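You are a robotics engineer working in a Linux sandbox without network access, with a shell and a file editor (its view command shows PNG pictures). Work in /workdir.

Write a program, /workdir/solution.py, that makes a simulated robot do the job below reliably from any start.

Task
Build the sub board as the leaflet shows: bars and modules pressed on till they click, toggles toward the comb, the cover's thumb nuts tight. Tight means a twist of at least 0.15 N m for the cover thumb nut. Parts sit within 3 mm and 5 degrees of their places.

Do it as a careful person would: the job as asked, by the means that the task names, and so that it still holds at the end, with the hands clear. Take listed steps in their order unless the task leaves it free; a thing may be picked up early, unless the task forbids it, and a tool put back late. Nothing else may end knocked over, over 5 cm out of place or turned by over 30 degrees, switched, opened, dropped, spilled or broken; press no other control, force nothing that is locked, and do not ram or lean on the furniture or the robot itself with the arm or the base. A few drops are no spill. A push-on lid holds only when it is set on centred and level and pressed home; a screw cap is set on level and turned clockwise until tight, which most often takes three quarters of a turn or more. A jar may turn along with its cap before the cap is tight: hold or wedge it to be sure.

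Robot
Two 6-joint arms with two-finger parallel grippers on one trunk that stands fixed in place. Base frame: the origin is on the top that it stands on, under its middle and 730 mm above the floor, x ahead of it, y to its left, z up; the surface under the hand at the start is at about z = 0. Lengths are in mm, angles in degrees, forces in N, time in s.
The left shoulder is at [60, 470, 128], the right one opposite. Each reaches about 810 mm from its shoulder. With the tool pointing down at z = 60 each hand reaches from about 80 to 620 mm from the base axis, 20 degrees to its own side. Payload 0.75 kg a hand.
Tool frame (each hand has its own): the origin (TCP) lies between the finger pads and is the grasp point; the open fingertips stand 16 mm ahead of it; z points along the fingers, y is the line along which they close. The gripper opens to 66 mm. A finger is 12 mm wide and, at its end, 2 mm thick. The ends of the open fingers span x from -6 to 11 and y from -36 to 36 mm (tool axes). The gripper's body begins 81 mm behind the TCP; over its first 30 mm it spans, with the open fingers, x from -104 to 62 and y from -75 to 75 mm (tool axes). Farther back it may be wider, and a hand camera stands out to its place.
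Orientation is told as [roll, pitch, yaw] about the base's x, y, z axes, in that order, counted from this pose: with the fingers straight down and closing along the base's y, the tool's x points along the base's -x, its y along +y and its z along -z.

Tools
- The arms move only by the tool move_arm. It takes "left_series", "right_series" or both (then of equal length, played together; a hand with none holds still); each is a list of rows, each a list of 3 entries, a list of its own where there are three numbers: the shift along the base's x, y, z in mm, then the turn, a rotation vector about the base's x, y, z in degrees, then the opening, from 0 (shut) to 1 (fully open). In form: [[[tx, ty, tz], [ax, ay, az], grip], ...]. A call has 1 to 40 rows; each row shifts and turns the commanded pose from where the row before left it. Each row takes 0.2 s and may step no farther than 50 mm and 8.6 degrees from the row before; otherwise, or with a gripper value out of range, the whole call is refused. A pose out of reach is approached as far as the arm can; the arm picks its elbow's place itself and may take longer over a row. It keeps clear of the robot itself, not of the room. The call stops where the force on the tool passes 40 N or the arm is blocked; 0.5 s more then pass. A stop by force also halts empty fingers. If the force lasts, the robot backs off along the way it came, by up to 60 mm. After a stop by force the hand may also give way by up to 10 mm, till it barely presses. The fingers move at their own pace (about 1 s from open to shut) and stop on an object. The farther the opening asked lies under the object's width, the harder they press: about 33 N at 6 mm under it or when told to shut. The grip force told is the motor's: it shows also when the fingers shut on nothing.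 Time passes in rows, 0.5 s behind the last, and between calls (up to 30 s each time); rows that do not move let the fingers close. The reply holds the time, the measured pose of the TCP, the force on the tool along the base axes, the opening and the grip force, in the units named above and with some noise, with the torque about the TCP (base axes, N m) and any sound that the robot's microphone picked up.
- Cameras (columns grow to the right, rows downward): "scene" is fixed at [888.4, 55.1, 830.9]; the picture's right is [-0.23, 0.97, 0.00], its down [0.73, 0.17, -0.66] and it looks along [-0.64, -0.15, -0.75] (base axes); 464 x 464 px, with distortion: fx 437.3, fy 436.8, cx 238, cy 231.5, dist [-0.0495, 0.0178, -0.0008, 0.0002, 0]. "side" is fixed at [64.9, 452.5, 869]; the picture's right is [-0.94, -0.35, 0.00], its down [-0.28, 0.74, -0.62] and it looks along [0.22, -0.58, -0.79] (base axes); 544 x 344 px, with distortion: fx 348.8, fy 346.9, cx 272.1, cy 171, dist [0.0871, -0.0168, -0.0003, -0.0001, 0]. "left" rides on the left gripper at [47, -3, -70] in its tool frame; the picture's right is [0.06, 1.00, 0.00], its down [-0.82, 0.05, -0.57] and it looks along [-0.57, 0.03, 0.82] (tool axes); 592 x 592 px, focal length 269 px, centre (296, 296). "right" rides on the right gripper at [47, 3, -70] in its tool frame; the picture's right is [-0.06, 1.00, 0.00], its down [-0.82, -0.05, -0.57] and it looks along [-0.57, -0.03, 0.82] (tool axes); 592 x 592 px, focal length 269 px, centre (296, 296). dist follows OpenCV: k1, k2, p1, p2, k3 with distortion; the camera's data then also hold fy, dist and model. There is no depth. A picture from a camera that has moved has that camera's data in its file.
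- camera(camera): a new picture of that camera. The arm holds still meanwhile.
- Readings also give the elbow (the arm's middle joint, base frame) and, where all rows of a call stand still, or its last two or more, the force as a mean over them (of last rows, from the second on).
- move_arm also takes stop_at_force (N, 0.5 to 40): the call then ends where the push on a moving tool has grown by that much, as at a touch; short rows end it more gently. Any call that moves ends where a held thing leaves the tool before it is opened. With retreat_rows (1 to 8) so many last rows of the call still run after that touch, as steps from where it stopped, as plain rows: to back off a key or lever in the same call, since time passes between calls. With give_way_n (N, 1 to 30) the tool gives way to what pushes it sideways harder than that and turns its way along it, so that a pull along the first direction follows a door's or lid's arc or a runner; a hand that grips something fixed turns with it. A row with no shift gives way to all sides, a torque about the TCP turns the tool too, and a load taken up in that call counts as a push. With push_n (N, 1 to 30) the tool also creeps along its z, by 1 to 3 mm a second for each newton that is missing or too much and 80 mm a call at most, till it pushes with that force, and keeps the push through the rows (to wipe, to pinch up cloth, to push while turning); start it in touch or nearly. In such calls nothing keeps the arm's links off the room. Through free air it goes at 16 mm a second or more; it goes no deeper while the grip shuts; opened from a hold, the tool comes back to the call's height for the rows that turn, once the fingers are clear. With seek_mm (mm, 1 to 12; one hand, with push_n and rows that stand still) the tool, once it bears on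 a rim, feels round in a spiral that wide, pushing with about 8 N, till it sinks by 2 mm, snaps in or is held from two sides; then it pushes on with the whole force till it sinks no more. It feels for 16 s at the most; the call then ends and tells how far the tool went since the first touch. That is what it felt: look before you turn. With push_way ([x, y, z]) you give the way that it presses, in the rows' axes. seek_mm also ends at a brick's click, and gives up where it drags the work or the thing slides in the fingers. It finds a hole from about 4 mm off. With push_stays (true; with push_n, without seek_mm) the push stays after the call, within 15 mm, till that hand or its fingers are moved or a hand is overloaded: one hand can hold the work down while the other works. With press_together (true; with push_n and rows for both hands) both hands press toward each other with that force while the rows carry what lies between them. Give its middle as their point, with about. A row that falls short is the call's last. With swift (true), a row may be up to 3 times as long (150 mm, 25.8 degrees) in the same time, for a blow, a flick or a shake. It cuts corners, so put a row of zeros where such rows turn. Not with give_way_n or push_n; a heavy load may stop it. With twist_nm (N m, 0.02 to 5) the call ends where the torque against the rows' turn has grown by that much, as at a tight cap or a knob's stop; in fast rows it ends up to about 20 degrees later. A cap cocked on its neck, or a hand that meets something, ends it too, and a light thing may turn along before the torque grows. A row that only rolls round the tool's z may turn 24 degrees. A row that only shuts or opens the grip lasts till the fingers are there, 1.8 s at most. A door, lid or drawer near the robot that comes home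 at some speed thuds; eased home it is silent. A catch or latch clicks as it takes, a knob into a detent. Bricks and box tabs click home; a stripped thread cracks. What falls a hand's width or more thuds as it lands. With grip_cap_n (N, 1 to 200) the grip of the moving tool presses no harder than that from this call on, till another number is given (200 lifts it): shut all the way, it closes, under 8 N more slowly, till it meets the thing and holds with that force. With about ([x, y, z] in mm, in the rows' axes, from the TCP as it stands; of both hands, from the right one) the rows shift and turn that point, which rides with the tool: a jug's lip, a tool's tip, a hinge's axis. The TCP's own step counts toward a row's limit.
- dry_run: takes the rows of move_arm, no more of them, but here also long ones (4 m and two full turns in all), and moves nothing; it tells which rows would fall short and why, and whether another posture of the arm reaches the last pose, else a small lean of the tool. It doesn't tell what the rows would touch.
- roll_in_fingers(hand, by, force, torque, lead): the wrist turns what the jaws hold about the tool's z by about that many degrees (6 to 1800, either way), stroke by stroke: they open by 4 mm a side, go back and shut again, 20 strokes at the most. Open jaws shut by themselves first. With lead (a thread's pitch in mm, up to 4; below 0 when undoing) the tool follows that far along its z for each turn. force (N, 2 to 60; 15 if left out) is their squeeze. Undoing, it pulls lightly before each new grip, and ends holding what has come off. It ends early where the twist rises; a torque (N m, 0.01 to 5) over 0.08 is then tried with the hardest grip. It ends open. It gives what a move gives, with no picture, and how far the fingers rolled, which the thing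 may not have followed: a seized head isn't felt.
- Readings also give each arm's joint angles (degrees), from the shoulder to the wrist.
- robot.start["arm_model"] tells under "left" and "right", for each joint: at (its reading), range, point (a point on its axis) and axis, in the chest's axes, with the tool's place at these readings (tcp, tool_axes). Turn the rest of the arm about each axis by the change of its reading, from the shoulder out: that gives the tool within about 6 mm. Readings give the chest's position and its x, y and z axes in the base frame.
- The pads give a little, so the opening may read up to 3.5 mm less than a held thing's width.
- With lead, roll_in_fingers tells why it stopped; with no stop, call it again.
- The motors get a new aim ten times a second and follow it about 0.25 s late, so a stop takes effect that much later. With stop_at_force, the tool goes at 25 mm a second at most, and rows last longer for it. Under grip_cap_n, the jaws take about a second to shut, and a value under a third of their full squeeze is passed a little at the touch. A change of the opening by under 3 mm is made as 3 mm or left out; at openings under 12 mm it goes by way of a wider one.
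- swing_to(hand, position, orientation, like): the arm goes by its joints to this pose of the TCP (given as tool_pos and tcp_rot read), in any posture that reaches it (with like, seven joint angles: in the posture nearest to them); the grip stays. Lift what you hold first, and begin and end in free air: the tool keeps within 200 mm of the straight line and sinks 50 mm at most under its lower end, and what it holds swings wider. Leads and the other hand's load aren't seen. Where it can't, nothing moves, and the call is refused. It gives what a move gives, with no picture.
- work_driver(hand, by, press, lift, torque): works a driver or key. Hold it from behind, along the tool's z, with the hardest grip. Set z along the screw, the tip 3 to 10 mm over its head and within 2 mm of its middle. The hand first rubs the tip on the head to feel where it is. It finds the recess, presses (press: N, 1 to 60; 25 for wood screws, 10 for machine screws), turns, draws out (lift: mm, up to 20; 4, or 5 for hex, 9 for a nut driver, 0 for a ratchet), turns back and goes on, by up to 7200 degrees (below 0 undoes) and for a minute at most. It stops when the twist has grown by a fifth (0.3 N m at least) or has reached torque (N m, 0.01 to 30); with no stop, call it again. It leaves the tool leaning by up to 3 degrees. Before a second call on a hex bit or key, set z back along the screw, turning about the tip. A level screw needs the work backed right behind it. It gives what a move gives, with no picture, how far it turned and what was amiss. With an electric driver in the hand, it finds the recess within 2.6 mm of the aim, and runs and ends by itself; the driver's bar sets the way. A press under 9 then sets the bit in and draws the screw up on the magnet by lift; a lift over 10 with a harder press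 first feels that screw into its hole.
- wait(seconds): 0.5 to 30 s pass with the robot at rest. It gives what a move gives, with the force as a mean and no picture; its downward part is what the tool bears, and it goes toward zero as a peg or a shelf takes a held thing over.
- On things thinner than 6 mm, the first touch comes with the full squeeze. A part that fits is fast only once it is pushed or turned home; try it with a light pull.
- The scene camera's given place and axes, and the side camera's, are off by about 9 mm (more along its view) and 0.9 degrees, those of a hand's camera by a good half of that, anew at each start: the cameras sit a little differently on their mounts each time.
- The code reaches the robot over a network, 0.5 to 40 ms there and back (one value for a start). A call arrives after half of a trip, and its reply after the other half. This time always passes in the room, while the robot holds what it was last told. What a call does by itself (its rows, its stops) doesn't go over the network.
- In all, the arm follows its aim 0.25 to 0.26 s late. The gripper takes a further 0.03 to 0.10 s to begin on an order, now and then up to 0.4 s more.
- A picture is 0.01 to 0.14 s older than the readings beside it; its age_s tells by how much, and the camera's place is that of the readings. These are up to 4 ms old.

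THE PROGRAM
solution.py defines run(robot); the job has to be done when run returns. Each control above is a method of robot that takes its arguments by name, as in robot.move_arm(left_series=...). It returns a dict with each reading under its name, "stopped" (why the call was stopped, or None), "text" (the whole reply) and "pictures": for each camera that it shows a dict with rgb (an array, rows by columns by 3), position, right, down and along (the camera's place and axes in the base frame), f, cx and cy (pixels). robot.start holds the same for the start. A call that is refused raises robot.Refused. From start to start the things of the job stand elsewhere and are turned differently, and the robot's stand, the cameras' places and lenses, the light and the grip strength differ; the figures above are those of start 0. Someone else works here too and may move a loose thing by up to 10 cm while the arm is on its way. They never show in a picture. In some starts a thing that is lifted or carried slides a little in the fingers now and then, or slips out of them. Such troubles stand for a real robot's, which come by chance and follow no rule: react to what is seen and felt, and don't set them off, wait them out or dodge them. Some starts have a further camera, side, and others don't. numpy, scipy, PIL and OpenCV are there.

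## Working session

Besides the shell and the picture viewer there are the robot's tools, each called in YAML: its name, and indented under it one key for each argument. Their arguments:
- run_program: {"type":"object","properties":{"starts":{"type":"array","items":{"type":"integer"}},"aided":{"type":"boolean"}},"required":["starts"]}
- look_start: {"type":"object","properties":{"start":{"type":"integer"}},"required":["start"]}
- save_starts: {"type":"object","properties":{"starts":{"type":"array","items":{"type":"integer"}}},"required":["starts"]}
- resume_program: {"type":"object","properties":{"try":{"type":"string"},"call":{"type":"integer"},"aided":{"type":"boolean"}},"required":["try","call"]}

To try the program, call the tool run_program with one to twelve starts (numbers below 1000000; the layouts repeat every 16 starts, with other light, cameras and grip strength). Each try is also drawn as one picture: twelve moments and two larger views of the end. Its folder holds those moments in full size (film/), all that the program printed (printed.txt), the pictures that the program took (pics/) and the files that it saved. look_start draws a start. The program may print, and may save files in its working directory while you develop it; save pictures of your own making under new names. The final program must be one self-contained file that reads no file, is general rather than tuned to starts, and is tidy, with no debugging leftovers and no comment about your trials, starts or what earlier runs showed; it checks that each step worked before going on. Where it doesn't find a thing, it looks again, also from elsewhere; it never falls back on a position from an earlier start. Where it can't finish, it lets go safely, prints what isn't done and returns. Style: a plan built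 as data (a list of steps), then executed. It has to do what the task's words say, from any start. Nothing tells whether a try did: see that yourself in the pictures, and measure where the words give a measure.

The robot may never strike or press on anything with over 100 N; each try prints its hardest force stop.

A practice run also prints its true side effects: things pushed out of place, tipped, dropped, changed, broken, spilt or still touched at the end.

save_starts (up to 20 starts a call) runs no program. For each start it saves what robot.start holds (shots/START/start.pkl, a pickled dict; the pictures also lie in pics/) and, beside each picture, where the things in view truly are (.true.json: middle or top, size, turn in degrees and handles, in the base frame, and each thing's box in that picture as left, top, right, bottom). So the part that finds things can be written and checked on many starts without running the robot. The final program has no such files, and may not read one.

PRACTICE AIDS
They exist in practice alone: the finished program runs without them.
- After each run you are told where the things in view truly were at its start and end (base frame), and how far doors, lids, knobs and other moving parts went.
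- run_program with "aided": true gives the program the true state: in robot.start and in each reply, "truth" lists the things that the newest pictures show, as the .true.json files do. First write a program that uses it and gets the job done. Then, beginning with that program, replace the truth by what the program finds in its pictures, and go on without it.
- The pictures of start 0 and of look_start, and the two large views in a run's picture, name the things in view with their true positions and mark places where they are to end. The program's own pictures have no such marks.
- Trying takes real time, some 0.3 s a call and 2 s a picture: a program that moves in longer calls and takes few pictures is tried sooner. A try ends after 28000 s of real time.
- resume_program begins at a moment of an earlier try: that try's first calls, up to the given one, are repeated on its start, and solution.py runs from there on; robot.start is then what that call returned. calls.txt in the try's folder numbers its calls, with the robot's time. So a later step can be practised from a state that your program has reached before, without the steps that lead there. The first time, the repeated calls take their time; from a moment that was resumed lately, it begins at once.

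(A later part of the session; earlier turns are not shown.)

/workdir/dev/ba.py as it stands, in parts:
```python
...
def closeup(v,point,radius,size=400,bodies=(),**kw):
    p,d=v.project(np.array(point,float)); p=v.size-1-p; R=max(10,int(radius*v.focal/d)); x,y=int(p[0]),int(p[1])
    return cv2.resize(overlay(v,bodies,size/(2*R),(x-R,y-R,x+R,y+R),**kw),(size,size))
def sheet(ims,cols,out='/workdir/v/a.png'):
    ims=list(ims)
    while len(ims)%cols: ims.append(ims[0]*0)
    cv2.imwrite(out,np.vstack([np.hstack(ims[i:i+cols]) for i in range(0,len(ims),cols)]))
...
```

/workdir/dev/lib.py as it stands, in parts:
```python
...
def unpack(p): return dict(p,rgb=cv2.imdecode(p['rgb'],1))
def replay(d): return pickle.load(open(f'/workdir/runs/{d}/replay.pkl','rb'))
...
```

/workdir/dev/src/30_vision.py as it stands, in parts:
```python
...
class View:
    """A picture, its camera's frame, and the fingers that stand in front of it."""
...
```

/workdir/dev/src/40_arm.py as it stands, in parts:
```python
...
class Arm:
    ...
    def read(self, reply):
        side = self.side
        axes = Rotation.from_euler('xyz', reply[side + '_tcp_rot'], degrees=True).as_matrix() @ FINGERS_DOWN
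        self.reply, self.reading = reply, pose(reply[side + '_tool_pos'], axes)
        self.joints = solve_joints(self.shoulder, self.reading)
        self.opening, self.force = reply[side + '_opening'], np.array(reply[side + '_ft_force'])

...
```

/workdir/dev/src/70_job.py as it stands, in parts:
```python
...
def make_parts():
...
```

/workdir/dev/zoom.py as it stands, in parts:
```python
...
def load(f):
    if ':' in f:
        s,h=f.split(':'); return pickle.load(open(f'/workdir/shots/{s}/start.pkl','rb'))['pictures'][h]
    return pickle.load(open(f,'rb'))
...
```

run_program:
  starts: [129,138]
  aided: true

```text
start 129: the program ran to its end; ended at 513 s after 313 calls; force stops 0; side effects: none; picture: runs/013_start129/film.png
truly, at the start (base frame, mm): comb busbar middle [435.0, -159.0, 29.0], turned -96.0 degrees; cable entry middle [132.0, -197.0, 12.0], turned -89.0 degrees; cable entry middle [163.0, -330.0, 12.0], turned 158.0 degrees; cable entry middle [237.0, -509.0, 27.0], turned 80.0 degrees; sub board cover middle [408.0, -373.0, 43.0], turned -90.0 degrees; main switch middle [496.0, 194.0, 33.0], turned 1.0 degrees; earth leakage breaker middle [408.0, 112.0, 55.0], turned -90.0 degrees; twenty five amp breaker middle [263.0, 152.0, 55.0], turned -90.0 degrees; twenty amp breaker middle [263.0, 277.0, 55.0], turned -90.0 degrees; twenty amp breaker middle [263.0, 87.0, 55.0], turned -90.0 degrees; ten amp breaker middle [408.0, 272.0, 55.0], turned -90.0 degrees; six amp breaker middle [263.0, 215.0, 55.0], turned -90.0 degrees; blank module middle [448.0, 37.0, 51.0], turned -90.0 degrees; earth bar middle [483.0, -156.0, 28.0], turned -90.0 degrees; neutral bar middle [437.0, -21.0, 22.0], turned 106.0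 degrees; cover thumb nut middle [221.0, -257.0, 24.0], turned 48.0 degrees
truly, at the end (base frame, mm): comb busbar middle [436.0, -159.0, 29.0], turned -96.0 degrees; cable entry middle [377.0, -92.0, 38.0], turned -90.0 degrees; cable entry middle [377.0, -37.0, 35.0], turned -90.0 degrees; cable entry middle [377.0, -147.0, 35.0], turned -90.0 degrees; sub board cover middle [408.0, -373.0, 43.0], turned -90.0 degrees; main switch middle [289.0, -19.0, 61.0], turned -90.0 degrees; earth leakage breaker middle [289.0, -54.0, 61.0], turned -90.0 degrees; twenty five amp breaker middle [121.0, -180.0, 40.0], turned -179.0 degrees; twenty amp breaker middle [263.0, 277.0, 55.0], turned -90.0 degrees; twenty amp breaker middle [263.0, 87.0, 55.0], turned -90.0 degrees; ten amp breaker middle [408.0, 272.0, 55.0], turned -90.0 degrees; six amp breaker middle [263.0, 215.0, 55.0], turned -90.0 degrees; blank module middle [448.0, 37.0, 51.0], turned -90.0 degrees; earth bar middle [474.0, -206.0, 28.0], turned -91.0 degrees; neutral bar middle [437.0, -21.0, 22.0], turned 106.0 degrees; cover thumb nut middle [221.0, -257.0, 24.0], turned 48.0 degrees

start 138: the program ran to its end; ended at 447 s after 324 calls; force stops 4, the hardest at 41 N; side effects: none; picture: runs/013_start138/film.png
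truly, at the start (base frame, mm): comb busbar middle [426.0, -130.0, 22.0], turned 97.0 degrees; cable entry middle [127.0, -164.0, 12.0], turned 62.0 degrees; cable entry middle [132.0, -330.0, 12.0], turned -137.0 degrees; cable entry middle [228.0, -435.0, 27.0], turned -144.0 degrees; sub board cover middle [408.0, -323.0, 43.0], turned -90.0 degrees; main switch middle [339.0, 212.0, 55.0], turned 0.0 degrees; earth leakage breaker middle [474.0, 163.0, 33.0], turned 83.0 degrees; twenty five amp breaker middle [263.0, 202.0, 55.0], turned -90.0 degrees; twenty amp breaker middle [263.0, 327.0, 55.0], turned -90.0 degrees; twenty amp breaker middle [263.0, 137.0, 55.0], turned -90.0 degrees; ten amp breaker middle [408.0, 322.0, 55.0], turned -90.0 degrees; six amp breaker middle [263.0, 265.0, 55.0], turned -90.0 degrees; blank module middle [448.0, 87.0, 51.0], turned -90.0 degrees; earth bar middle [483.0, -106.0, 28.0], turned -90.0 degrees; neutral bar middle [417.0, -16.0, 22.0], turned -115.0 degrees; cover thumb nut middle [163.0, -249.0, 9.0], turned 10.0 degrees
truly, at the end (base frame, mm): comb busbar middle [426.0, -130.0, 22.0], turned 97.0 degrees; cable entry middle [377.0, -42.0, 38.0], turned 90.0 degrees; cable entry middle [377.0, 13.0, 35.0], turned 90.0 degrees; cable entry middle [378.0, -97.0, 35.0], turned -90.0 degrees; sub board cover middle [408.0, -323.0, 43.0], turned -90.0 degrees; main switch middle [288.0, 44.0, 58.0], turned -90.0 degrees; earth leakage breaker middle [292.0, -45.0, 44.0], turned 172.0 degrees; twenty five amp breaker middle [285.0, -42.0, 102.0], turned -88.0 degrees; twenty amp breaker middle [263.0, 327.0, 55.0], turned -90.0 degrees; twenty amp breaker middle [263.0, 137.0, 55.0], turned -90.0 degrees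; ten amp breaker middle [408.0, 322.0, 55.0], turned -90.0 degrees; six amp breaker middle [263.0, 265.0, 55.0], turned -90.0 degrees; blank module middle [448.0, 87.0, 51.0], turned -90.0 degrees; earth bar middle [349.0, 1.0, 32.0], turned -90.0 degrees; neutral bar middle [417.0, -16.0, 22.0], turned -115.0 degrees; cover thumb nut middle [163.0, -249.0, 9.0], turned 10.0 degrees
```

```bash
cd /workdir; cut -c1-260 runs/013_start129/log.txt | sed 's/np.float[0-9]*//g; s/  */ /g' | head -150
```

```text
[20] LEG cable entry 0 right Pinch(point=(0, 0, 15), axis=array([1., 0., 0.]), width=11, cost=0) True [376.6 -38. 23.6] 11.34
[24] examine cable entry 0 [((0.91), (0.52)), ((0.87), (0.48))] [0.94] [ 0.61 0.04 0.24 -0.06 0.08 -0.07]
[27] descent [-1.03 0.06 -1.03 -0.05 0.18 0. ] [ 0.5 -0.1 4.4]
[28] grip 9.70 11 [-0.07 0.01 -0.18 0.16 -0.03 0.08] [-0.9 0.11 -0.85 -0.21 0.22 -0.08]
[30] in hand cable entry 0 0.70 56.86 [ 0.16 -0.21 0.79 0.35 0.9 0.36] [0.17 0.11 0.38 0.53 0.64 0.3 ]
[34] in hand cable entry 0 0.70 54.83 [ 0.25 -0.03 -0.15 0.06 -0.87 -0.2 ] [0.09 0.19 0.35 0.8 0.38 0.26]
[37] before aim [-1.11 -0.61 1.68 -0.04 0.15 -0.06]
[43] aimed in 6 [-0.33 0.01 0.79 0.34 0.35 -0.08] [ 0. -0.08 0. 0. 0. 0. ]
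[44] in hand cable entry 0 0.67 55.26 [ 0.03 0.03 -0.15 -0.07 -0.16 -0. ] [0.09 0.18 0.36 0.78 0.39 0.25]
[44] aimed [-0.19 0.09 0.63 0.14 0.26 -0.05] [ 0. -0.07 0. 0. 0. 0. ]
[45] sunk [ 1.15 2.23 -1.7 0.54 -0.14 0.07] [2.5 1.6 2.6] []
[47] press 0 [ 0.26 -0.19 0.16 0.19 0.13 0. ] [ 7.1 6.1 10.2] [ 0.08 -0.67 0.11 0.45 -0.3 -0.27] []
[48] press 4 [ 0.12 -0.42 0.26 -0.09 0.22 -0.23] [ 4.9 4.8 11.8] [-0.11 -0.27 0.13 0.37 -0.45 0. ] []
[49] press 8 [-0.07 -0.46 0.27 -0.19 0.22 -0.14] [ 3.4 3.1 15.6] [-0.07 -0.02 0.45 0.31 -0.93 0.36] []
[50] press 12 [-0.2 -0.62 0.26 -0.31 0.32 0.05] [ 2.5 0.8 16.9] [-0.08 0.29 0.65 0.32 -1.3 0.16] []
[51] press 16 [-0.45 -0.78 0.21 -0.81 0.72 -0.01] [-0.7 -1.7 22.1] [-0.07 1.07 0.02 0.34 -0.81 -0.16] []
[52] press 20 [-0.95 -1.12 0.31 -0.89 0.71 -0.21] [-3.1 -4.1 25.6] [-0.03 1.22 0.5 0.29 -1.38 0.09] []
[53] in hand cable entry 0 0.69 49.66 [ 0.15 0.04 0.02 -0.17 0.39 0.09] [0.12 0.2 0.41 0.65 0.58 0.3 ]
[53] by vision [ 0.44 0.79 -0.21 0.46 -0.56 0.25]
[58] RESULT cable entry 0 0.65 [ 0.01 -0.06 1.67 0.65 -0.33 0.3 ] [([132.0, -197.0, 12.0], -89.0, 0), ([377.0, -37.0, 35.0], -90.0, 0), ([237.0, -509.0, 27.0], 80.0, 0)]
[58] LEG cable entry 1 right Pinch(point=(0, 0, 15), axis=array([1., 0., 0.]), width=11, cost=0) True [376.6 -93. 23.6] 10.53
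[62] examine cable entry 1 [((0.95), (0.36)), ((0.91), (0.36))] [0.94] [ 2.02 -0.67 -0.67 -0.04 -0.04 1.8 ]
[65] descent [-0.61 0.62 -0.21 -0.09 0.3 -0.04] [0.7 1.8 2.9]
[66] grip 10.00 11 [-0.39 1.18 0.62 0.03 0.21 -0.34] [-0.19 -0.52 -0.83 -0.12 0.1 0.3 ]
[68] in hand cable entry 1 0.55 67.86 [-0.61 0.24 1.59 0.27 0.37 0.47] [0.11 0.23 0.41 0.85 0.54 0.28]
[72] in hand cable entry 1 0.56 52.35 [ 0.63 -0.28 -1.12 -0.16 -0.31 -0.35] [0.09 0.2 0.42 0.82 0.39 0.25]
[75] before aim [ 0.14 -1.06 3.26 0.13 -0.09 0.41]
[78] aimed in 3 [-0.29 0.11 -0.11 0.36 0.11 0.01] [0. 0.01 0. 0. 0. 0. ]
[79] in hand cable entry 1 0.61 54.51 [ 0.15 -0.06 -0.39 0.06 -0.27 0.02] [0.09 0.2 0.4 0.79 0.39 0.25]
[79] aimed [-0.19 0.18 -0.49 0.04 0.11 0.03] [0. 0.06 0. 0. 0. 0. ]
[80] sunk [ 0. 0.15 -0.16 0.24 -0.09 0.02] [-1. -0.5 2.5] []
[82] press 0 [-0.26 -0.26 -3.12 0.2 -0.04 -0.07] [ 2. 0.3 10.5] [ 0.14 -0.46 0.44 0.4 -0.78 -0.05] []
[83] press 4 [-0.29 -0.32 -3.04 0.09 0.06 0.02] [-0.5 -0.5 16.3] [ 0.13 -0.09 0.6 0.41 -1.15 -0.15] []
[84] press 8 [-0.35 -0.43 -2.97 -0.11 0.25 -0. ] [-2.2 -2.9 19.7] [ 0.12 0.37 0.58 0.43 -1.31 -0.14] []
[85] press 12 [-0.42 -0.44 -2.9 -0.31 0.45 -0.03] [-5.5 -6.4 24.3] [ 0.12 0.86 0.52 0.45 -1.46 -0.13] []
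[86] press 16 [-0.51 -0.51 -2.85 -0.62 0.74 -0.07] [-4.6 -7.3 29.6] [ 0.11 1.45 0.29 0.48 -1.4 -0.11] []
[87] press 20 [-0.52 -0.6 -2.86 -0.82 0.84 0.02] [-6.1 -8.8 33.7] [-0.09 1.9 0.31 0.42 -1.65 -0.15] []
[88] in hand cable entry 1 0.66 52.25 [ 0.21 -0.14 -0.36 0.31 0.28 0.08] [0.11 0.24 0.45 0.73 0.57 0.28]
[88] by vision [ 0.6 0.46 3.42 0.55 -1.17 -0.09]
[93] RESULT cable entry 1 0.65 [ 0.13 -0.08 4.2 0.37 -2.14 0.07] [([377.0, -92.0, 38.0], -90.0, 2), ([377.0, -37.0, 35.0], -90.0, 0), ([237.0, -509.0, 27.0], 80.0, 0)]
[93] LEG cable entry 2 right Pinch(point=(0, 0, 15), axis=array([1., 0., 0.]), width=11, cost=0) True [ 376.6 -148. 23.6] 11.16
[97] examine cable entry 2 [((0.89), (0.62)), ((0.88), (0.59))] [0.88] [-0.16 -0.94 -0.23 0.01 0.07 -0.83]
[100] descent [-1.06 -0.73 -1.28 0.03 -0.26 0. ] [ 1.2 -1.1 3.8]
[101] grip 10.00 11 [-0.94 -0.64 -0.28 0.07 -0.47 -0.01] [-0.06 -0.08 -1. -0.04 0.21 0.02]
[103] in hand cable entry 2 0.74 54.31 [-0.64 -0.01 1.58 -0.5 -0.16 0.34] [0.12 0.19 0.4 0.79 0.59 0.28]
[107] in hand cable entry 2 0.57 47.74 [ 0.53 0.04 -0.76 0.06 -0.06 0.01] [0.09 0.22 0.42 0.77 0.41 0.27]
[108] before aim [ 1.4 -0.09 -0.57 0.04 0.17 -0.15]
[110] aimed in 2 [-0.58 -0.63 -3.33 0.11 0.37 0.25] [0. 0.42 0. 0. 0. 0. ]
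[111] in hand cable entry 2 0.59 48.61 [-0.06 -0.06 -0.17 0.01 -0.16 -0.18] [0.1 0.2 0.41 0.73 0.41 0.29]
[117] aimed [-0.43 -0.02 -3.65 0.08 -0.11 -0.04] [0. 0.46 0. 0. 0. 0. ]
[118] sunk [-0.3 0.5 0.7 0.66 -0.61 0.04] [-5.8 -5.4 -0.8] []
[120] press 0 [-0.41 -0.25 0.07 0.1 -0.11 -0.05] [2.5 2.6 8.1] [-0.1 -0.3 -0.4 0.11 0.1 0.24] []
[121] press 4 [-0.4 -0.26 0.07 0.1 -0.11 0.05] [ 0.3 0. 14.3] [-0.1 0.02 -0.09 0.11 -0.52 0.14] []
[122] press 8 [-0.43 -0.26 0.21 -0.22 0.28 0.11] [-0.3 -0.5 16.5] [-0.13 0.67 -0.37 0.17 -0.39 0.03] []
[123] press 12 [-0.53 -0.36 0.21 -0.21 0.28 0.01] [-10. -9.7 20.2] [-0.13 0.97 -0.03 0.17 -1.04 -0.28] []
[124] press 16 [-0.56 -0.42 0.29 -0.31 0.38 0. ] [-6.8 -6.5 28.9] [-0.14 1.39 0.1 0.17 -1.44 -0.26] []
[125] press 20 [-0.7 -0.34 0.37 -0.31 0.48 -0. ] [-8. -7.7 34.8] [-0.15 1.77 0.3 0.24 -1.95 -0.3 ] []
[126] in hand cable entry 2 0.60 53.01 [-0.07 0.07 0.05 -0.32 -0.02 -0.32] [0.13 0.23 0.45 0.7 0.65 0.31]
[126] by vision [ 0.57 0.54 -0.39 0.35 -0.2 0.31]
[131] RESULT cable entry 2 0.56 [-0.32 -0.56 1.71 0.37 0.98 0.51] [([377.0, -92.0, 38.0], -90.0, 2), ([377.0, -37.0, 35.0], -90.0, 0), ([377.0, -147.0, 35.0], -90.0, 0)]
[131] LEG earth bar right Pinch(point=(0, 0, 13), axis=array([1., 0., 0.]), width=14, cost=0) True [348. -50. 18.9] 13.91
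[135] examine earth bar [((-0.28), (0.33))] [-0.94] [-0.86 -1.4 3.14 -4.27 -0.08 -1.59]
[135] local search ((0.5877539), (0.5153559561400216), array([ 473.14, -205.72, 27.39]))
[135] LEG earth bar right Pinch(point=(0, 0, 13), axis=array([1., 0., 0.]), width=14, cost=0) True [348. -50. 18.9] 13.84
[139] examine earth bar [((0.03), (0.52))] [0.08] [ 0.4 0.51 2.21 -0.17 0.21 0.11]
[139] local search None
[139] unseen earth bar
[139] LEG main switch left Pinch(point=(0, -0.0, 62), axis=array([1., 0., 0.]), width=45, cost=0) False [120. 269.5 17.75] 40.37
[144] examine main switch [((0.68), (0.66))] [0.74] [ 0.8 -0.01 -1.14 -0.16 0.51 -0.03]
[147] descent [-0.46 0.96 -0.98 0.37 0.34 0.39] [ 1.6 -0.1 2.9]
[148] grip 44.60 45 [-0.35 0.3 -0.3 0.17 0.24 0.39] [-0.09 0.61 -0.68 0.2 0.1 0. ]
[150] in hand main switch 0.84 146.29 [ 0.11 -0.81 0.23 -0.21 0.23 -0.81] [0.04 0.04 0.06 0.26 0.15 0.11]
[153] in hand main switch 0.82 148.82 [-0.11 0.1 0.24 -0.18 -0.21 -0.06] [0.04 0.04 0.06 0.15 0.24 0.1 ]
[155] set down [-1.12 0.04 0.86 -0.42 0.11 -0.02] [ 0.4 -3.5 7.2]
[157] LEG main switch right Pinch(point=(0, -0.0, 62), axis=array([1., 0., 0.]), width=45, cost=0) False [ 120. -260. 0.] 29.05
[162] examine main switch [((0.59), (0.54))] [0.57] [ 0.67 0.13 0.95 0.12 -0.22 -0.66]
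[165] descent [ 0.07 -0.61 -0.05 0.12 -0.09 -0.09] [1. 2.8 3.6]
[166] grip 44.60 45 [-0.24 -0.89 0.33 -0.09 -0.02 0.14] [ 0.26 0.24 -0.42 0.22 -0.06 -0.23]
[168] in hand main switch 0.68 187.85 [-0.28 0.38 0.22 -0.28 -0.36 -0.25] [0.11 0.13 0.07 0.12 0.14 0.23]
[171] in hand main switch 0.73 201.19 [ 0.25 0.19 0.07 -0.09 0.23 -0.17] [0.07 0.09 0.12 0.17 0.13 0.12]
[174] set down [-0.7 0.69 0.53 -0.12 0.12 -0. ] [-2.8 0.4 9.5]
[176] LEG main switch right Pinch(point=(0, -0.0, 62), axis=array([1., 0., 0.]), width=45, cost=0) True [288. -21. 21.] 11.10
[180] examine main switch [((0.57), (0.64))] [0.49] [ 0.82 -0.39 -1.11 0.05 -0.2 0.08]
[183] descent [-0.26 0.22 0.05 0.23 0.02 0.31] [1.4 0. 4.6]
[184] grip 44.60 45 [-0.3 0.33 1.07 0.19 -0.08 0.29] [ 0.07 -0.13 -1.02 0.04 0.09 0.02]
[186] in hand main switch 0.67 234.69 [ 0.32 -0.02 -0.45 0.05 -0.09 -0.06] [0.06 0.06 0.11 0.13 0.11 0.1 ]
[189] in hand main switch 0.69 193.15 [ 0.07 -0.05 -0.12 0.01 0. 0.03] [0.07 0.06 0.12 0.11 0.15 0.11]
[193] in hand main switch 0.71 195.07 [ 0. 0.01 0.12 -0.01 0.03 -0.05] [0.08 0.06 0.12 0.1 0.17 0.11]
[194] before aim [ 0.13 -1.08 -1.58 -0.18 0.05 0.11]
[195] aimed in 1 [-0.5 -0.77 -5.01 -0.08 0.15 0.12] [0. 0.57 0. 0. 0. 0. ]
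[196] in hand main switch 0.71 194.68 [ 0.12 0.01 0.03 -0.01 0.12 0.01] [0.08 0.06 0.12 0.1 0.17 0.12]
[196] aimed [-0.4 -0.69 -5.01 0.07 0.19 0.12] [0. 0.57 0. 0. 0. 0. ]
[197] sunk [ 0.02 -0.86 -3.86 0.56 0.19 0.02] [ -6.8 -12.1 0.8] []
[199] press 0 [-0.13 -1.11 -5.55 -0.26 0.19 0.13] [6.4 9.6 3.7] [-0.24 -1.64 0.13 0.44 -0.47 -0.34] []
[200] press 4 [-0.44 -1.07 -5.05 -0.47 0.28 0.19] [-1.5 -2. 12. ] [-0.2 0.01 0.19 0.43 -0.66 -0.37] []
[201] press 8 [-0.51 -1.73 -3.53 -0.66 0.28 0.16] [ 0.7 1.7 17.4] [-0.18 0.17 0.39 0.33 -0.86 -0.29] []
[202] press 12 [-0.73 -2.13 -3.46 -0.97 0.47 0.12] [-2. -4.9 14.7] [-0.2 0.63 0.37 0.36 -0.93 -0.28] []
[203] press 16 [-0.62 -3.21 -2.58 -1.57 0.66 0.05] [-0.6 -0.7 21.2] [-0.21 1.23 -0.06 0.25 -0.48 -0.19] []
[204] press 20 [-1.08 -4.38 -2.26 -1.96 0.66 -0.08] [-3.3 -3.5 24.1] [-0.12 1.5 0.2 -0.17 -0.66 0.07] []
[205] in hand main switch 0.70 199.42 [ 3.62 0.47 -0.54 -0.43 3.33 0.21] [0.08 0.06 0.11 0.1 0.17 0.12]
[205] by vision [ 0.17 0.66 2.71 -1.33 -0.16 -0.15]
[210] RESULT main switch 0.72 [ 0. 0.35 1.06 -1.93 -0.27 -0.16] [([289.0, -19.0, 61.0], -90.0, 2)]
[210] LEG earth leakage breaker left Pinch(point=(0, -0.0, 62), axis=array([1., 0., 0.]), width=45, cost=0) False [ 120. -100. 0.] 22.35
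[215] examine earth leakage breaker [((0.53), (0.82))] [0.49] [-0.31 0.12 0.07 0.06 0. -0.05]
[218] descent [ 1.12 0.11 -0.3 0.11 0.36 -0.07] [0.7 0.2 3.8]
[219] grip 44.60 45 [ 1.7 -0.84 1.01 0.01 0.07 -0.08] [-0.5 0.92 -1.31 0.11 0.29 0.02]
[221] in hand earth leakage breaker 0.73 235.69 [ 0.05 0.45 -0.2 -0.43 -0.25 -0.05] [0.05 0.07 0.11 0.11 0.11 0.12]
[224] in hand earth leakage breaker 0.68 251.68 [-0.01 -0.04 0.2 0.04 -0.02 -0.14] [0.05 0.06 0.1 0.11 0.11 0.12]
[226] set down [ 0.23 -0.5 0.84 0.03 0.04 -0.16] [ 2.4 -14. -3.6]
[228] LEG earth leakage breaker right Pinch(point=(0, -0.0, 62), axis=array([1., 0., 0.]), width=45, cost=0) True [288. -57. 21.] 10.45
[233] examine earth leakage breaker [((0.67), (0.67))] [0.64] [ 0.48 0.71 -0.66 -0.11 -0.5 -0.02]
[236] descent [-0.86 0.11 -1.19 0.12 -0.08 0.04] [0.1 1.6 3.1]
[237] grip 44.60 45 [-0.54 0.2 -0.39 0.12 -0.08 0.03] [-0.32 -0.09 -0.8 0. 0.01 0.01]
[239] in hand earth leakage breaker 0.71 225.55 [ 0.15 -0.02 0.08 0. 0.14 0.09] [0.06 0.05 0.12 0.11 0.13 0.1 ]
[242] in hand earth leakage breaker 0.70 192.38 [ 0.03 -0.01 -0.11 0.03 -0.04 0.06] [0.06 0.06 0.11 0.11 0.14 0.12]
[245] in hand earth leakage breaker 0.68 182.97 [ 0.01 0.03 0.01 -0.02 0.03 -0.04] [0.07 0.06 0.13 0.11 0.16 0.12]
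[246] before aim [-0.16 0.17 1.24 0.19 0.22 -0.35]
[249] aimed in 3 [-0. -0.18 -2.12 0.15 0.12 0.25] [0. 0.26 0. 0. 0. 0. ]
[250] in hand earth leakage breaker 0.69 183.11 [ 0.02 0.01 -0.02 -0.01 0.01 0.01] [0.07 0.06 0.12 0.11 0.16 0.12]
[252] aimed [ 0.06 -0.16 -2.24 0.21 0.21 0.01] [0. 0.27 0. 0. 0. 0. ]
[253] sunk [-0.04 -1.01 -4.17 0.2 0.31 0. ] [-4.4 -5.5 4.1] []
[255] press 0 [-0.14 -1.28 -4.27 -0.22 0.31 0.15] [ 1.6 2.3 12.2] [-0.41 -0.33 0.43 0.6 -0.53 -0.69] []
[256] press 4 [-0.25 -1.45 -3.77 -0.42 0.4 0.12] [ 1.2 2.4 16.4] [-0.4 0.02 0.54 0.59 -0.78 -0.65] []
[257] press 8 [-0.32 -2.96 -3.29 -0.72 0.5 0.09] [-0.3 1.6 17.2] [-0.44 0.24 0.88 0.52 -1.02 -0.65] []
[258] press 12 [-0.39 -4.69 -2.5 -1.42 0.69 0.02] [ 0.1 0.9 21.3] [-0.44 0.78 0.63 0.33 -0.6 -0.52] []
[259] press 16 [-0.5 -4.94 -2.32 -1.53 0.78 0.01] [-2.4 -3.1 21.4] [-0.46 1.08 0.9 0.13 -1.03 -0.54] []
[260] press 20 [-0.47 -5.06 -0.72 -1.93 0.87 -0.05] [-2.7 -3.1 26.4] [-0.4 1.58 0.55 0. -0.79 -0.38] ['heard: snap']
[261] in hand earth leakage breaker 0.67 182.05 [ 3.92 0.25 -0.56 -0.21 3.54 0.13] [0.07 0.06 0.13 0.11 0.16 0.12]
[261] by vision [ 0.08 1.14 1.19 -1.65 -0.71 -0.11]
[266] RESULT earth leakage breaker 0.69 [ 0.07 1.05 1.06 -1.74 -0.73 -0.07] [([289.0, -54.0, 61.0], -90.0, 2)]
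[266] LEG twenty five amp breaker left Pinch(point=(0, -1.0, 62), axis=array([1., 0., 0.]), width=45, cost=0) False [ 120. -100. 0.] 23.60
[271] examine twenty five amp breaker [((0.65), (0.74))] [0.62] [-0.01 0.11 -0.99 -0.11 -0.24 -0.05]
[274] descent [ 0.29 -1.12 0.11 -0.08 0.12 -0.2 ] [ 0.7 -0.8 3.3]
[275] grip 44.30 45 [ 0.11 -0.98 0.79 -0.06 0.41 -0.32] [ 0.11 -0.13 -0.68 -0.02 -0.29 0.12]
[277] in hand twenty five amp breaker 0.76 175.48 [-0.05 -0.19 -0.49 0.24 -0.15 0.15] [0.12 0.06 0.24 0.11 0.24 0.12]
[280] in hand twenty five amp breaker 0.74 175.41 [-0.1 -0.23 0.01 0.2 -0.08 0.01] [0.09 0.08 0.24 0.14 0.2 0.12]
[284] set down [ 0.96 1.55 -4.42 0.48 -0.21 0.03] [ 0.9 -1.7 1.9]
[286] LEG twenty five amp breaker right Pinch(point=(0, -1.0, 62), axis=array([1., 0., 0.]), width=45, cost=0) True [288. -84. 21.] 11.41
[291] examine twenty five amp breaker [((-0.9), (0.11))] [-0.91] [-1.63 0.64 -2.03 -2.35 5.38 0.97]
[291] local search ((0.7194435), (0.8755713548732439), array([ 100.46, -140.5 , 8.24]))
[291] LEG twenty five amp breaker right Pinch(point=(0, -1.0, 62), axis=array([1., 0., 0.]), width=45, cost=0) False [ 120. -180. 0.] 32.57
[295] examine twenty five amp breaker [((0.75), (0.62))] [0.73] [ 0.61 -0.26 -0.66 0.19 -0.21 0.07]
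[298] descent [-1.1 0.27 0. -0.07 -0.03 -0.12] [-0.5 1.5 1.4]
[299] grip 44.30 45 [-2.61 1.19 0.66 -0.04 0.16 -0.43] [ 1.5 -0.93 -0.67 -0.03 -0.19 0.31]
[301] in hand twenty five amp breaker 0.70 186.24 [ 0.65 -1.73 0.57 1.32 0.33 -1.32] [0.06 0.06 0.1 0.18 0.24 0.09]
[304] in hand twenty five amp breaker 0.52 165.51 [-0.22 -0.08 0.11 0.21 -0.46 0.06] [0.13 0.08 0.06 0.1 0.26 0.22]
[307] set down [-1.26 -0.07 0.06 0.06 0.28 -0.02] [-0.6 -1.9 7.4]
[309] LEG twenty five amp breaker right Pinch(point=(0, -1.0, 62), axis=array([1., 0., 0.]), width=45, cost=0) True [288. -84. 21.] 11.80
[313] examine twenty five amp breaker [((0.24), (0.6))] [0.18] [ 0.92 -0.13 -0.43 -0.07 -0.33 0.55]
[313] local search None
```

```bash
cd /workdir/dev; cat >> lib.py <<'E'
def snaps(d):
    R=replay(d); out=[]
    for tag,i,side,frame,bl,F in pickle.load(open(f'/workdir/runs/{d}/views.pkl','rb')):
        v=View(unpack(R[i][2]['pictures'][side]),frame,bl); v.name=str(i); v.tag=tag; v.i=i; v.F=F; v.side=side; out.append(v)
    return {v.i:v for v in out},R
def bodies_of(v):
    ps=make_parts()
    for p in ps: p.frame=v.F[p.name]
    return [p for p in ps if p.frame is not None]
E
python3 - <<'E'
exec(open('lib.py').read())
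V,R=snaps('013_start129'); print([(i,v.tag) for i,v in V.items()])
for i,(n,k,r) in enumerate(R):
    if 'heard' in r['text']: print(i,n,[l for l in r['text'].splitlines() if 'heard' in l])
ims=[closeup(V[i],(378,-93,38),45,480,[],gamma=.8) for i in (58,93,131)]+[closeup(V[i],(288,-40,50),70,480,[],gamma=.8) for i in (196,210,266)]
sheet(ims,3)
E
cut -c1-200 ../runs/013_start138/log.txt | sed 's/np.float[0-9]*//g; s/  */ /g' | grep -v "in hand\|grip\|descent" | sed -n '28,100p'
```

```text
[(31, 'held'), (34, 'over'), (44, 'aimed'), (46, 'sunk'), (53, 'pressed'), (58, 'left'), (69, 'held'), (72, 'over'), (79, 'aimed'), (81, 'sunk'), (88, 'pressed'), (93, 'left'), (104, 'held'), (107, 'over'), (111, 'aimed'), (119, 'sunk'), (126, 'pressed'), (131, 'left'), (151, 'held'), (169, 'held'), (187, 'held'), (189, 'high'), (193, 'over'), (196, 'aimed'), (198, 'sunk'), (205, 'pressed'), (210, 'left'), (222, 'held'), (240, 'held'), (242, 'high'), (245, 'over'), (250, 'aimed'), (254, 'sunk'), (261, 'pressed'), (266, 'left'), (278, 'held'), (302, 'held')]
206 move_arm ['heard: snap']
260 move_arm ['heard: snap']
[98] RESULT cable entry 1 0.67 [ 0.23 0.34 3.88 0.42 -2.56 0.03] [([377.0, -42.0, 38.0], 90.0, 3), ([377.0, 13.0, 35.0], 90.0, 0), ([228.0, -435.0, 27.0], -144.0, 0)]
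[98] LEG cable entry 2 right Pinch(point=(0, 0, 15), axis=array([1., 0., 0.]), width=11, cost=0) True [ 376.6 -148. 23.6] 14.80
[102] examine cable entry 2 [((0.92), (0.78)), ((0.92), (0.72))] [0.87] [-1.31 2.48 -0.28 5.77 3.26 0.54]
[113] before aim [-1.23 0.44 -1.48 0.2 0.04 -0.12]
[118] aimed in 5 [ 0.06 -0.01 -2.18 -0.31 -0.47 -0.07] [0. 0.26 0. 0. 0. 0. ]
[119] aimed [ 0.06 -0.07 -2.06 -1.09 -0.32 -0.43] [0. 0.25 0. 0. 0. 0. ]
[120] sunk [-0.27 0.64 0.1 -0.6 -0.52 -0.44] [-1.9 -3. 3. ] []
[122] press 0 [-0.25 -0.8 -0.7 0.01 -0.08 -0.06] [0.2 1.5 3.2] [-0.06 -0.48 0.12 0.08 -0.42 0.13] []
[123] press 4 [-0.16 -0.8 0.1 0.01 -0.08 -0.06] [-0.3 -0.4 14.1] [-0.06 -0.24 0.35 0.07 -0.9 0.14] []
[124] press 8 [-0.2 -0.85 0.14 -0.09 0.01 -0.16] [-0.7 -0.5 16.5] [-0.07 0.15 0.5 0.08 -1.29 0.23] []
[125] press 12 [-0.29 -0.89 0.29 -0.19 0.22 -0.16] [-1.6 -2.7 22. ] [-0.1 0.57 0.56 0.18 -1.57 0.15] []
[126] press 16 [-0.34 -0.97 0.38 -0.39 0.72 -0.14] [-4.5 -5.2 26.6] [-0.23 1.2 0.27 0.48 -1.44 -0.1 ] []
[127] press 20 [-0.36 -0.97 0.55 -0.59 0.82 -0.14] [-8.7 -9.2 30.3] [-0.52 1.67 0.27 0.65 -1.68 -0.42] []
[128] by vision [ 0.34 0.55 0.71 0.6 -0.7 0.19]
[133] RESULT cable entry 2 0.63 [0.2 0.49 0.82 0.37 0.63 0.36] [([377.0, -42.0, 38.0], 90.0, 3), ([377.0, 13.0, 35.0], 90.0, 0), ([378.0, -97.0, 35.0], -90.0, 0)]
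[133] LEG earth bar right Pinch(point=(0, 0, 13), axis=array([1., 0., 0.]), width=14, cost=0) True [348. -50. 18.9] 14.34
[137] examine earth bar [((0.3), (0.56))] [0.34] [ 0.19 -0.77 0.71 -0.01 -0.41 -0.06]
[137] local search ((0.309897), (0.5677414587125841), array([ 483.05, -156.62, 28.57]))
[150] before aim [-0.34 -0.68 -1.78 0.16 0.07 0.02]
[150] aimed in 0 [-0.34 -0.68 -5.28 0.16 0.07 0.02] [0. 0.55 0. 0. 0. 0. ]
[151] aimed [-0.16 -0.65 -4.84 -0.23 -0.1 -0.02] [0. 0.51 0. 0. 0. 0. ]
[152] sunk [-0.66 -1.36 -4.05 -0.24 -0.1 -0.03] [1.2 2.4 3.2] []
[154] press 0 [-0.11 -0.47 -0.75 0.08 0.33 0.07] [4.7 7.9 8.5] [-0.19 -0.87 0.19 0.48 -0.26 -0.18] []
[155] press 4 [-0.11 -0.37 -0.75 0.08 0.33 0.07] [-1.2 -2.8 6.9] [-0.49 -0.65 0.55 0.72 -0.85 -0.55] []
[156] press 8 [-0.3 -0.66 -0.28 -0.13 0.53 0.07] [ 3.4 6.1 14.6] [-0.52 -0.27 0.53 0.79 -0.93 -0.6 ] []
[157] press 12 [-0.36 -0.73 -0.17 -0.53 0.52 -0.04] [-0.1 -0.3 16.7] [-0.43 0.27 0.3 0.57 -0.89 -0.36] []
[158] press 16 [-0.29 -0.77 -0.09 -0.83 0.61 -0.04] [-3.5 -5.4 17.4] [-0.41 0.81 0.06 0.5 -0.88 -0.32] []
[159] press 20 [-0.18 -0.42 1.13 -0.94 0.4 -0.05] [-2.6 -3. 22.8] [-0.3 1.06 0.14 0.26 -1.22 -0.16] ['heard: snap']
[160] by vision [-0.13 -1.63 -2.04 0.51 -0.22 0.22]
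[165] RESULT earth bar 0.70 [ 0.31 2.27 -2.82 -1.57 -1.57 -0.01] [([349.0, 1.0, 32.0], -90.0, 0)]
[165] LEG main switch left Pinch(point=(0, -0.0, 62), axis=array([1., 0., 0.]), width=45, cost=0) True [288. -21. 21.] 10.55
[170] examine main switch [((0.58), (0.82))] [0.6] [-0.26 -0.04 -0.02 -0.09 -0.03 -0.03]
[184] before aim [-0.96 0.46 0.43 -0.26 0.05 -0. ]
[190] aimed in 6 [ 0.09 -0.35 -1.94 -0.44 -0.46 0.01] [0. 0.22 0. 0. 0. 0. ]
[197] aimed [-0.13 -0.36 -1.9 -0.26 -0.4 -0.05] [0. 0.22 0. 0. 0. 0. ]
[198] sunk [ 0.07 -0.39 -3.02 -0.36 -0.4 -0.05] [-3.4 7.6 5.7] []
[200] press 0 [-0.13 0.48 -4.9 0.21 0.12 -0.38] [ 3. -6.5 6. ] [ 0.13 -1.76 -0.22 -0.26 -0.37 0.48] []
[201] press 4 [-0.44 2.92 -4.61 0.82 0.33 -0.1 ] [-2.4 4. 11.8] [ 0.18 -0.14 -0.04 -0.18 -0.23 0.52] []
[202] press 8 [-0.68 6.44 -3.03 1.41 0.65 0.08] [ 0.4 -2.7 15.6] [ 0.35 -0.03 0.24 -0.2 0.05 0.52] []
[203] press 12 [-0.66 8. -2.28 1.71 0.85 0.27] [-3.2 4.4 15.9] [ 0.74 0.21 0.48 -0.25 -0.06 0.45] []
[204] press 16 [-0.43 10.84 -1.52 2.31 0.96 0.45] [-0.1 -2.8 20.2] [ 0.81 0.45 0.68 -0.08 0.08 0.31] []
[205] press 20 [-0.57 11.21 -1.4 2.61 1.07 0.44] [-2.9 1.8 22.1] [ 0.8 0.9 0.69 -0.04 -0.05 0.3 ] []
[206] by vision [ 0.16 -0.43 2.73 7.6 -0.62 0.56]
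[211] RESULT main switch 0.29 [ 0.17 -0.51 2.83 -1.24 -0.59 0.12] [([288.0, 24.0, 63.0], -89.0, 8)]
[211] LEG earth leakage breaker left Pinch(point=(0, -0.0, 62), axis=array([1., 0., 0.]), width=45, cost=0) False [120. 220. -0.] 29.61
[215] examine earth leakage breaker [((0.48), (0.76))] [0.11] [-0.28 0.03 -0.16 0.13 0.26 0.03]
[226] set down [-0.14 -0.33 0.39 -0.11 0.02 0.12] [ 0.6 -3.1 6.8]
[228] LEG earth leakage breaker left Pinch(point=(0, -0.0, 62), axis=array([1., 0., 0.]), width=45, cost=0) True [288. -57. 21.] 10.66
[232] examine earth leakage breaker [((0.62), (0.81))] [0.6] [ 0.7 -0.39 -0.49 -0.21 -0.18 -0.04]
[247] before aim [ 5.89 13.22 -20.22 3.27 1.01 1.04]
[253] aimed in 6 [ 4.5 5.98 -27.92 0.6 4.56 -0.11] [0. 3.07 0. 0. 0. 0. ]
[260] aimed [ 1.06 4.81 -28.32 0.22 6.07 -0.54] [0. 3.09 0. 0. 0. 0. ]
[261] sunk [ 0.79 6.1 -30.35 0.22 6.57 -0.26] [-7.9 -9.3 22.9] ['stops so far: 1, the hardest at 40 N']
[263] press 0 [ 3.25 12.05 -28.59 3.08 2.48 2.06] [ -1.1 -13.3 20.7] [3.11 6.34 2.07 1.1 3.27 1.96] ['stops so far: 1, the hardest at 40 N']
[264] press 4 [ 2.23 6.56 -20.06 2.15 2.11 1.09] [ -0.6 -10.2 20.4] [2.81 6.26 1.38 1.04 3.03 2.04] ['stops so far: 1, the hardest at 40 N']
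[265] press 8 [ 2.19 7.13 -19.34 2.45 2.21 1.07] [ 0.9 -17.6 26.2] [2.81 6.61 1.38 1.06 2.99 2.68] ['stops so far: 1, the hardest at 40 N']
[266] press 12 [ 2.07 9.09 -16.92 2.75 2.22 1.05] [ -1.5 -10.2 23.3] [2.83 6.56 0.84 1.18 2.93 2.7 ] ['stops so far: 1, the hardest at 40 N']
[267] press 16 [ 2.23 9.91 -16.1 3.24 2.33 1.03] [ 1.7 -18. 26.1] [2.82 7.1 1.41 1.28 3.24 2.73] ['stops so far: 1, the hardest at 40 N']
[268] press 20 [ 2.55 9.33 -13.61 2.94 2.22 1.04] [-3. -8.8 24.1] [2.84 7. 0.96 1.25 3.1 2.74] ['stops so far: 1, the hardest at 40 N']
[269] by vision [-2.55 -9.33 13.61 -2.94 -2.22 -1.04]
[274] RESULT earth leakage breaker 0.19 [ 5.12 -1.87 7.49 -4.66 -8.12 1.32] [([292.0, -43.0, 44.0], -174.0, 90)]
[274] LEG twenty five amp breaker left Pinch(point=(0, -1.0, 62), axis=array([1., 0., 0.]), width=45, cost=0) True [288. -84. 21.] 15.60
[278] examine twenty five amp breaker [((0.58), (0.79))] [0.69] [ 0.11 0.09 -0.51 -0.04 0. -0.01]
[297] before aim [ -1.78 7.6 -29.34 4. 1.14 0.54]
[303] aimed in 6 [ -1.09 2.14 -32.16 3.52 -0.12 -0.25] [0. 3.34 0. 0. 0. 0. ]
[310] aimed [ -0.33 4.89 -34.58 -0.56 -0.34 -0.19] [0. 3.54 0. 0. 0. 0. ]
[311] sunk [ -0.83 6.26 -37.4 -0.17 -0.04 0.03] [-1.6 3.7 -1.1] ['stops so far: 3, the hardest at 41 N', 'stopped in row 3 (left hand): the force on the tool passed its limit at 41 N (the read
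[313] press 0 [ -0.96 10.31 -39.95 4.61 0.84 -0.29] [ 2.3 -3.3 19.4] [ 0.24 18.08 -6.18 3.02 4.8 -0.56] ['stops so far: 3, the hardest at 41 N']
[314] press 4 [ -0.59 12.34 -40.29 5.48 1.54 -0.5 ] [ 4.2 -5.5 30.8] [-0.16 20.46 -7.1 3.58 5.93 -0.88] ['stops so far: 3, the hardest at 41 N']
[315] press 8 [ -0.32 14.44 -40.29 5.89 1.72 -0.17] [ 3.2 -5.2 34.2] [-0.07 20.65 -7.52 3.65 6.35 -0.35] ['stops so far: 3, the hardest at 41 N']
[316] press 12 [ -0.68 15.38 -40.11 6.3 1.61 0.05] [ 0.9 -3.5 33.7] [ 0.47 20.92 -7.33 4.05 6.18 -0.79] ['stops so far: 3, the hardest at 41 N']
[317] press 16 [ -0.71 16.45 -40. 6.87 1.68 -0.77] [ 4.2 -5.1 38.3] [ 0.51 21.47 -7.65 4.02 6.57 -0.73] ['stops so far: 3, the hardest at 41 N']
[318] press 20 [ -1.43 18.43 -40.53 7.57 1.77 -0.62] [ 0.3 -1.8 1.3] [ 0.45 15.83 -7.47 2.69 5.1 -0.45] ['stops so far: 4, the hardest at 41 N', 'stopped in row 15 (left hand): the force on 
```

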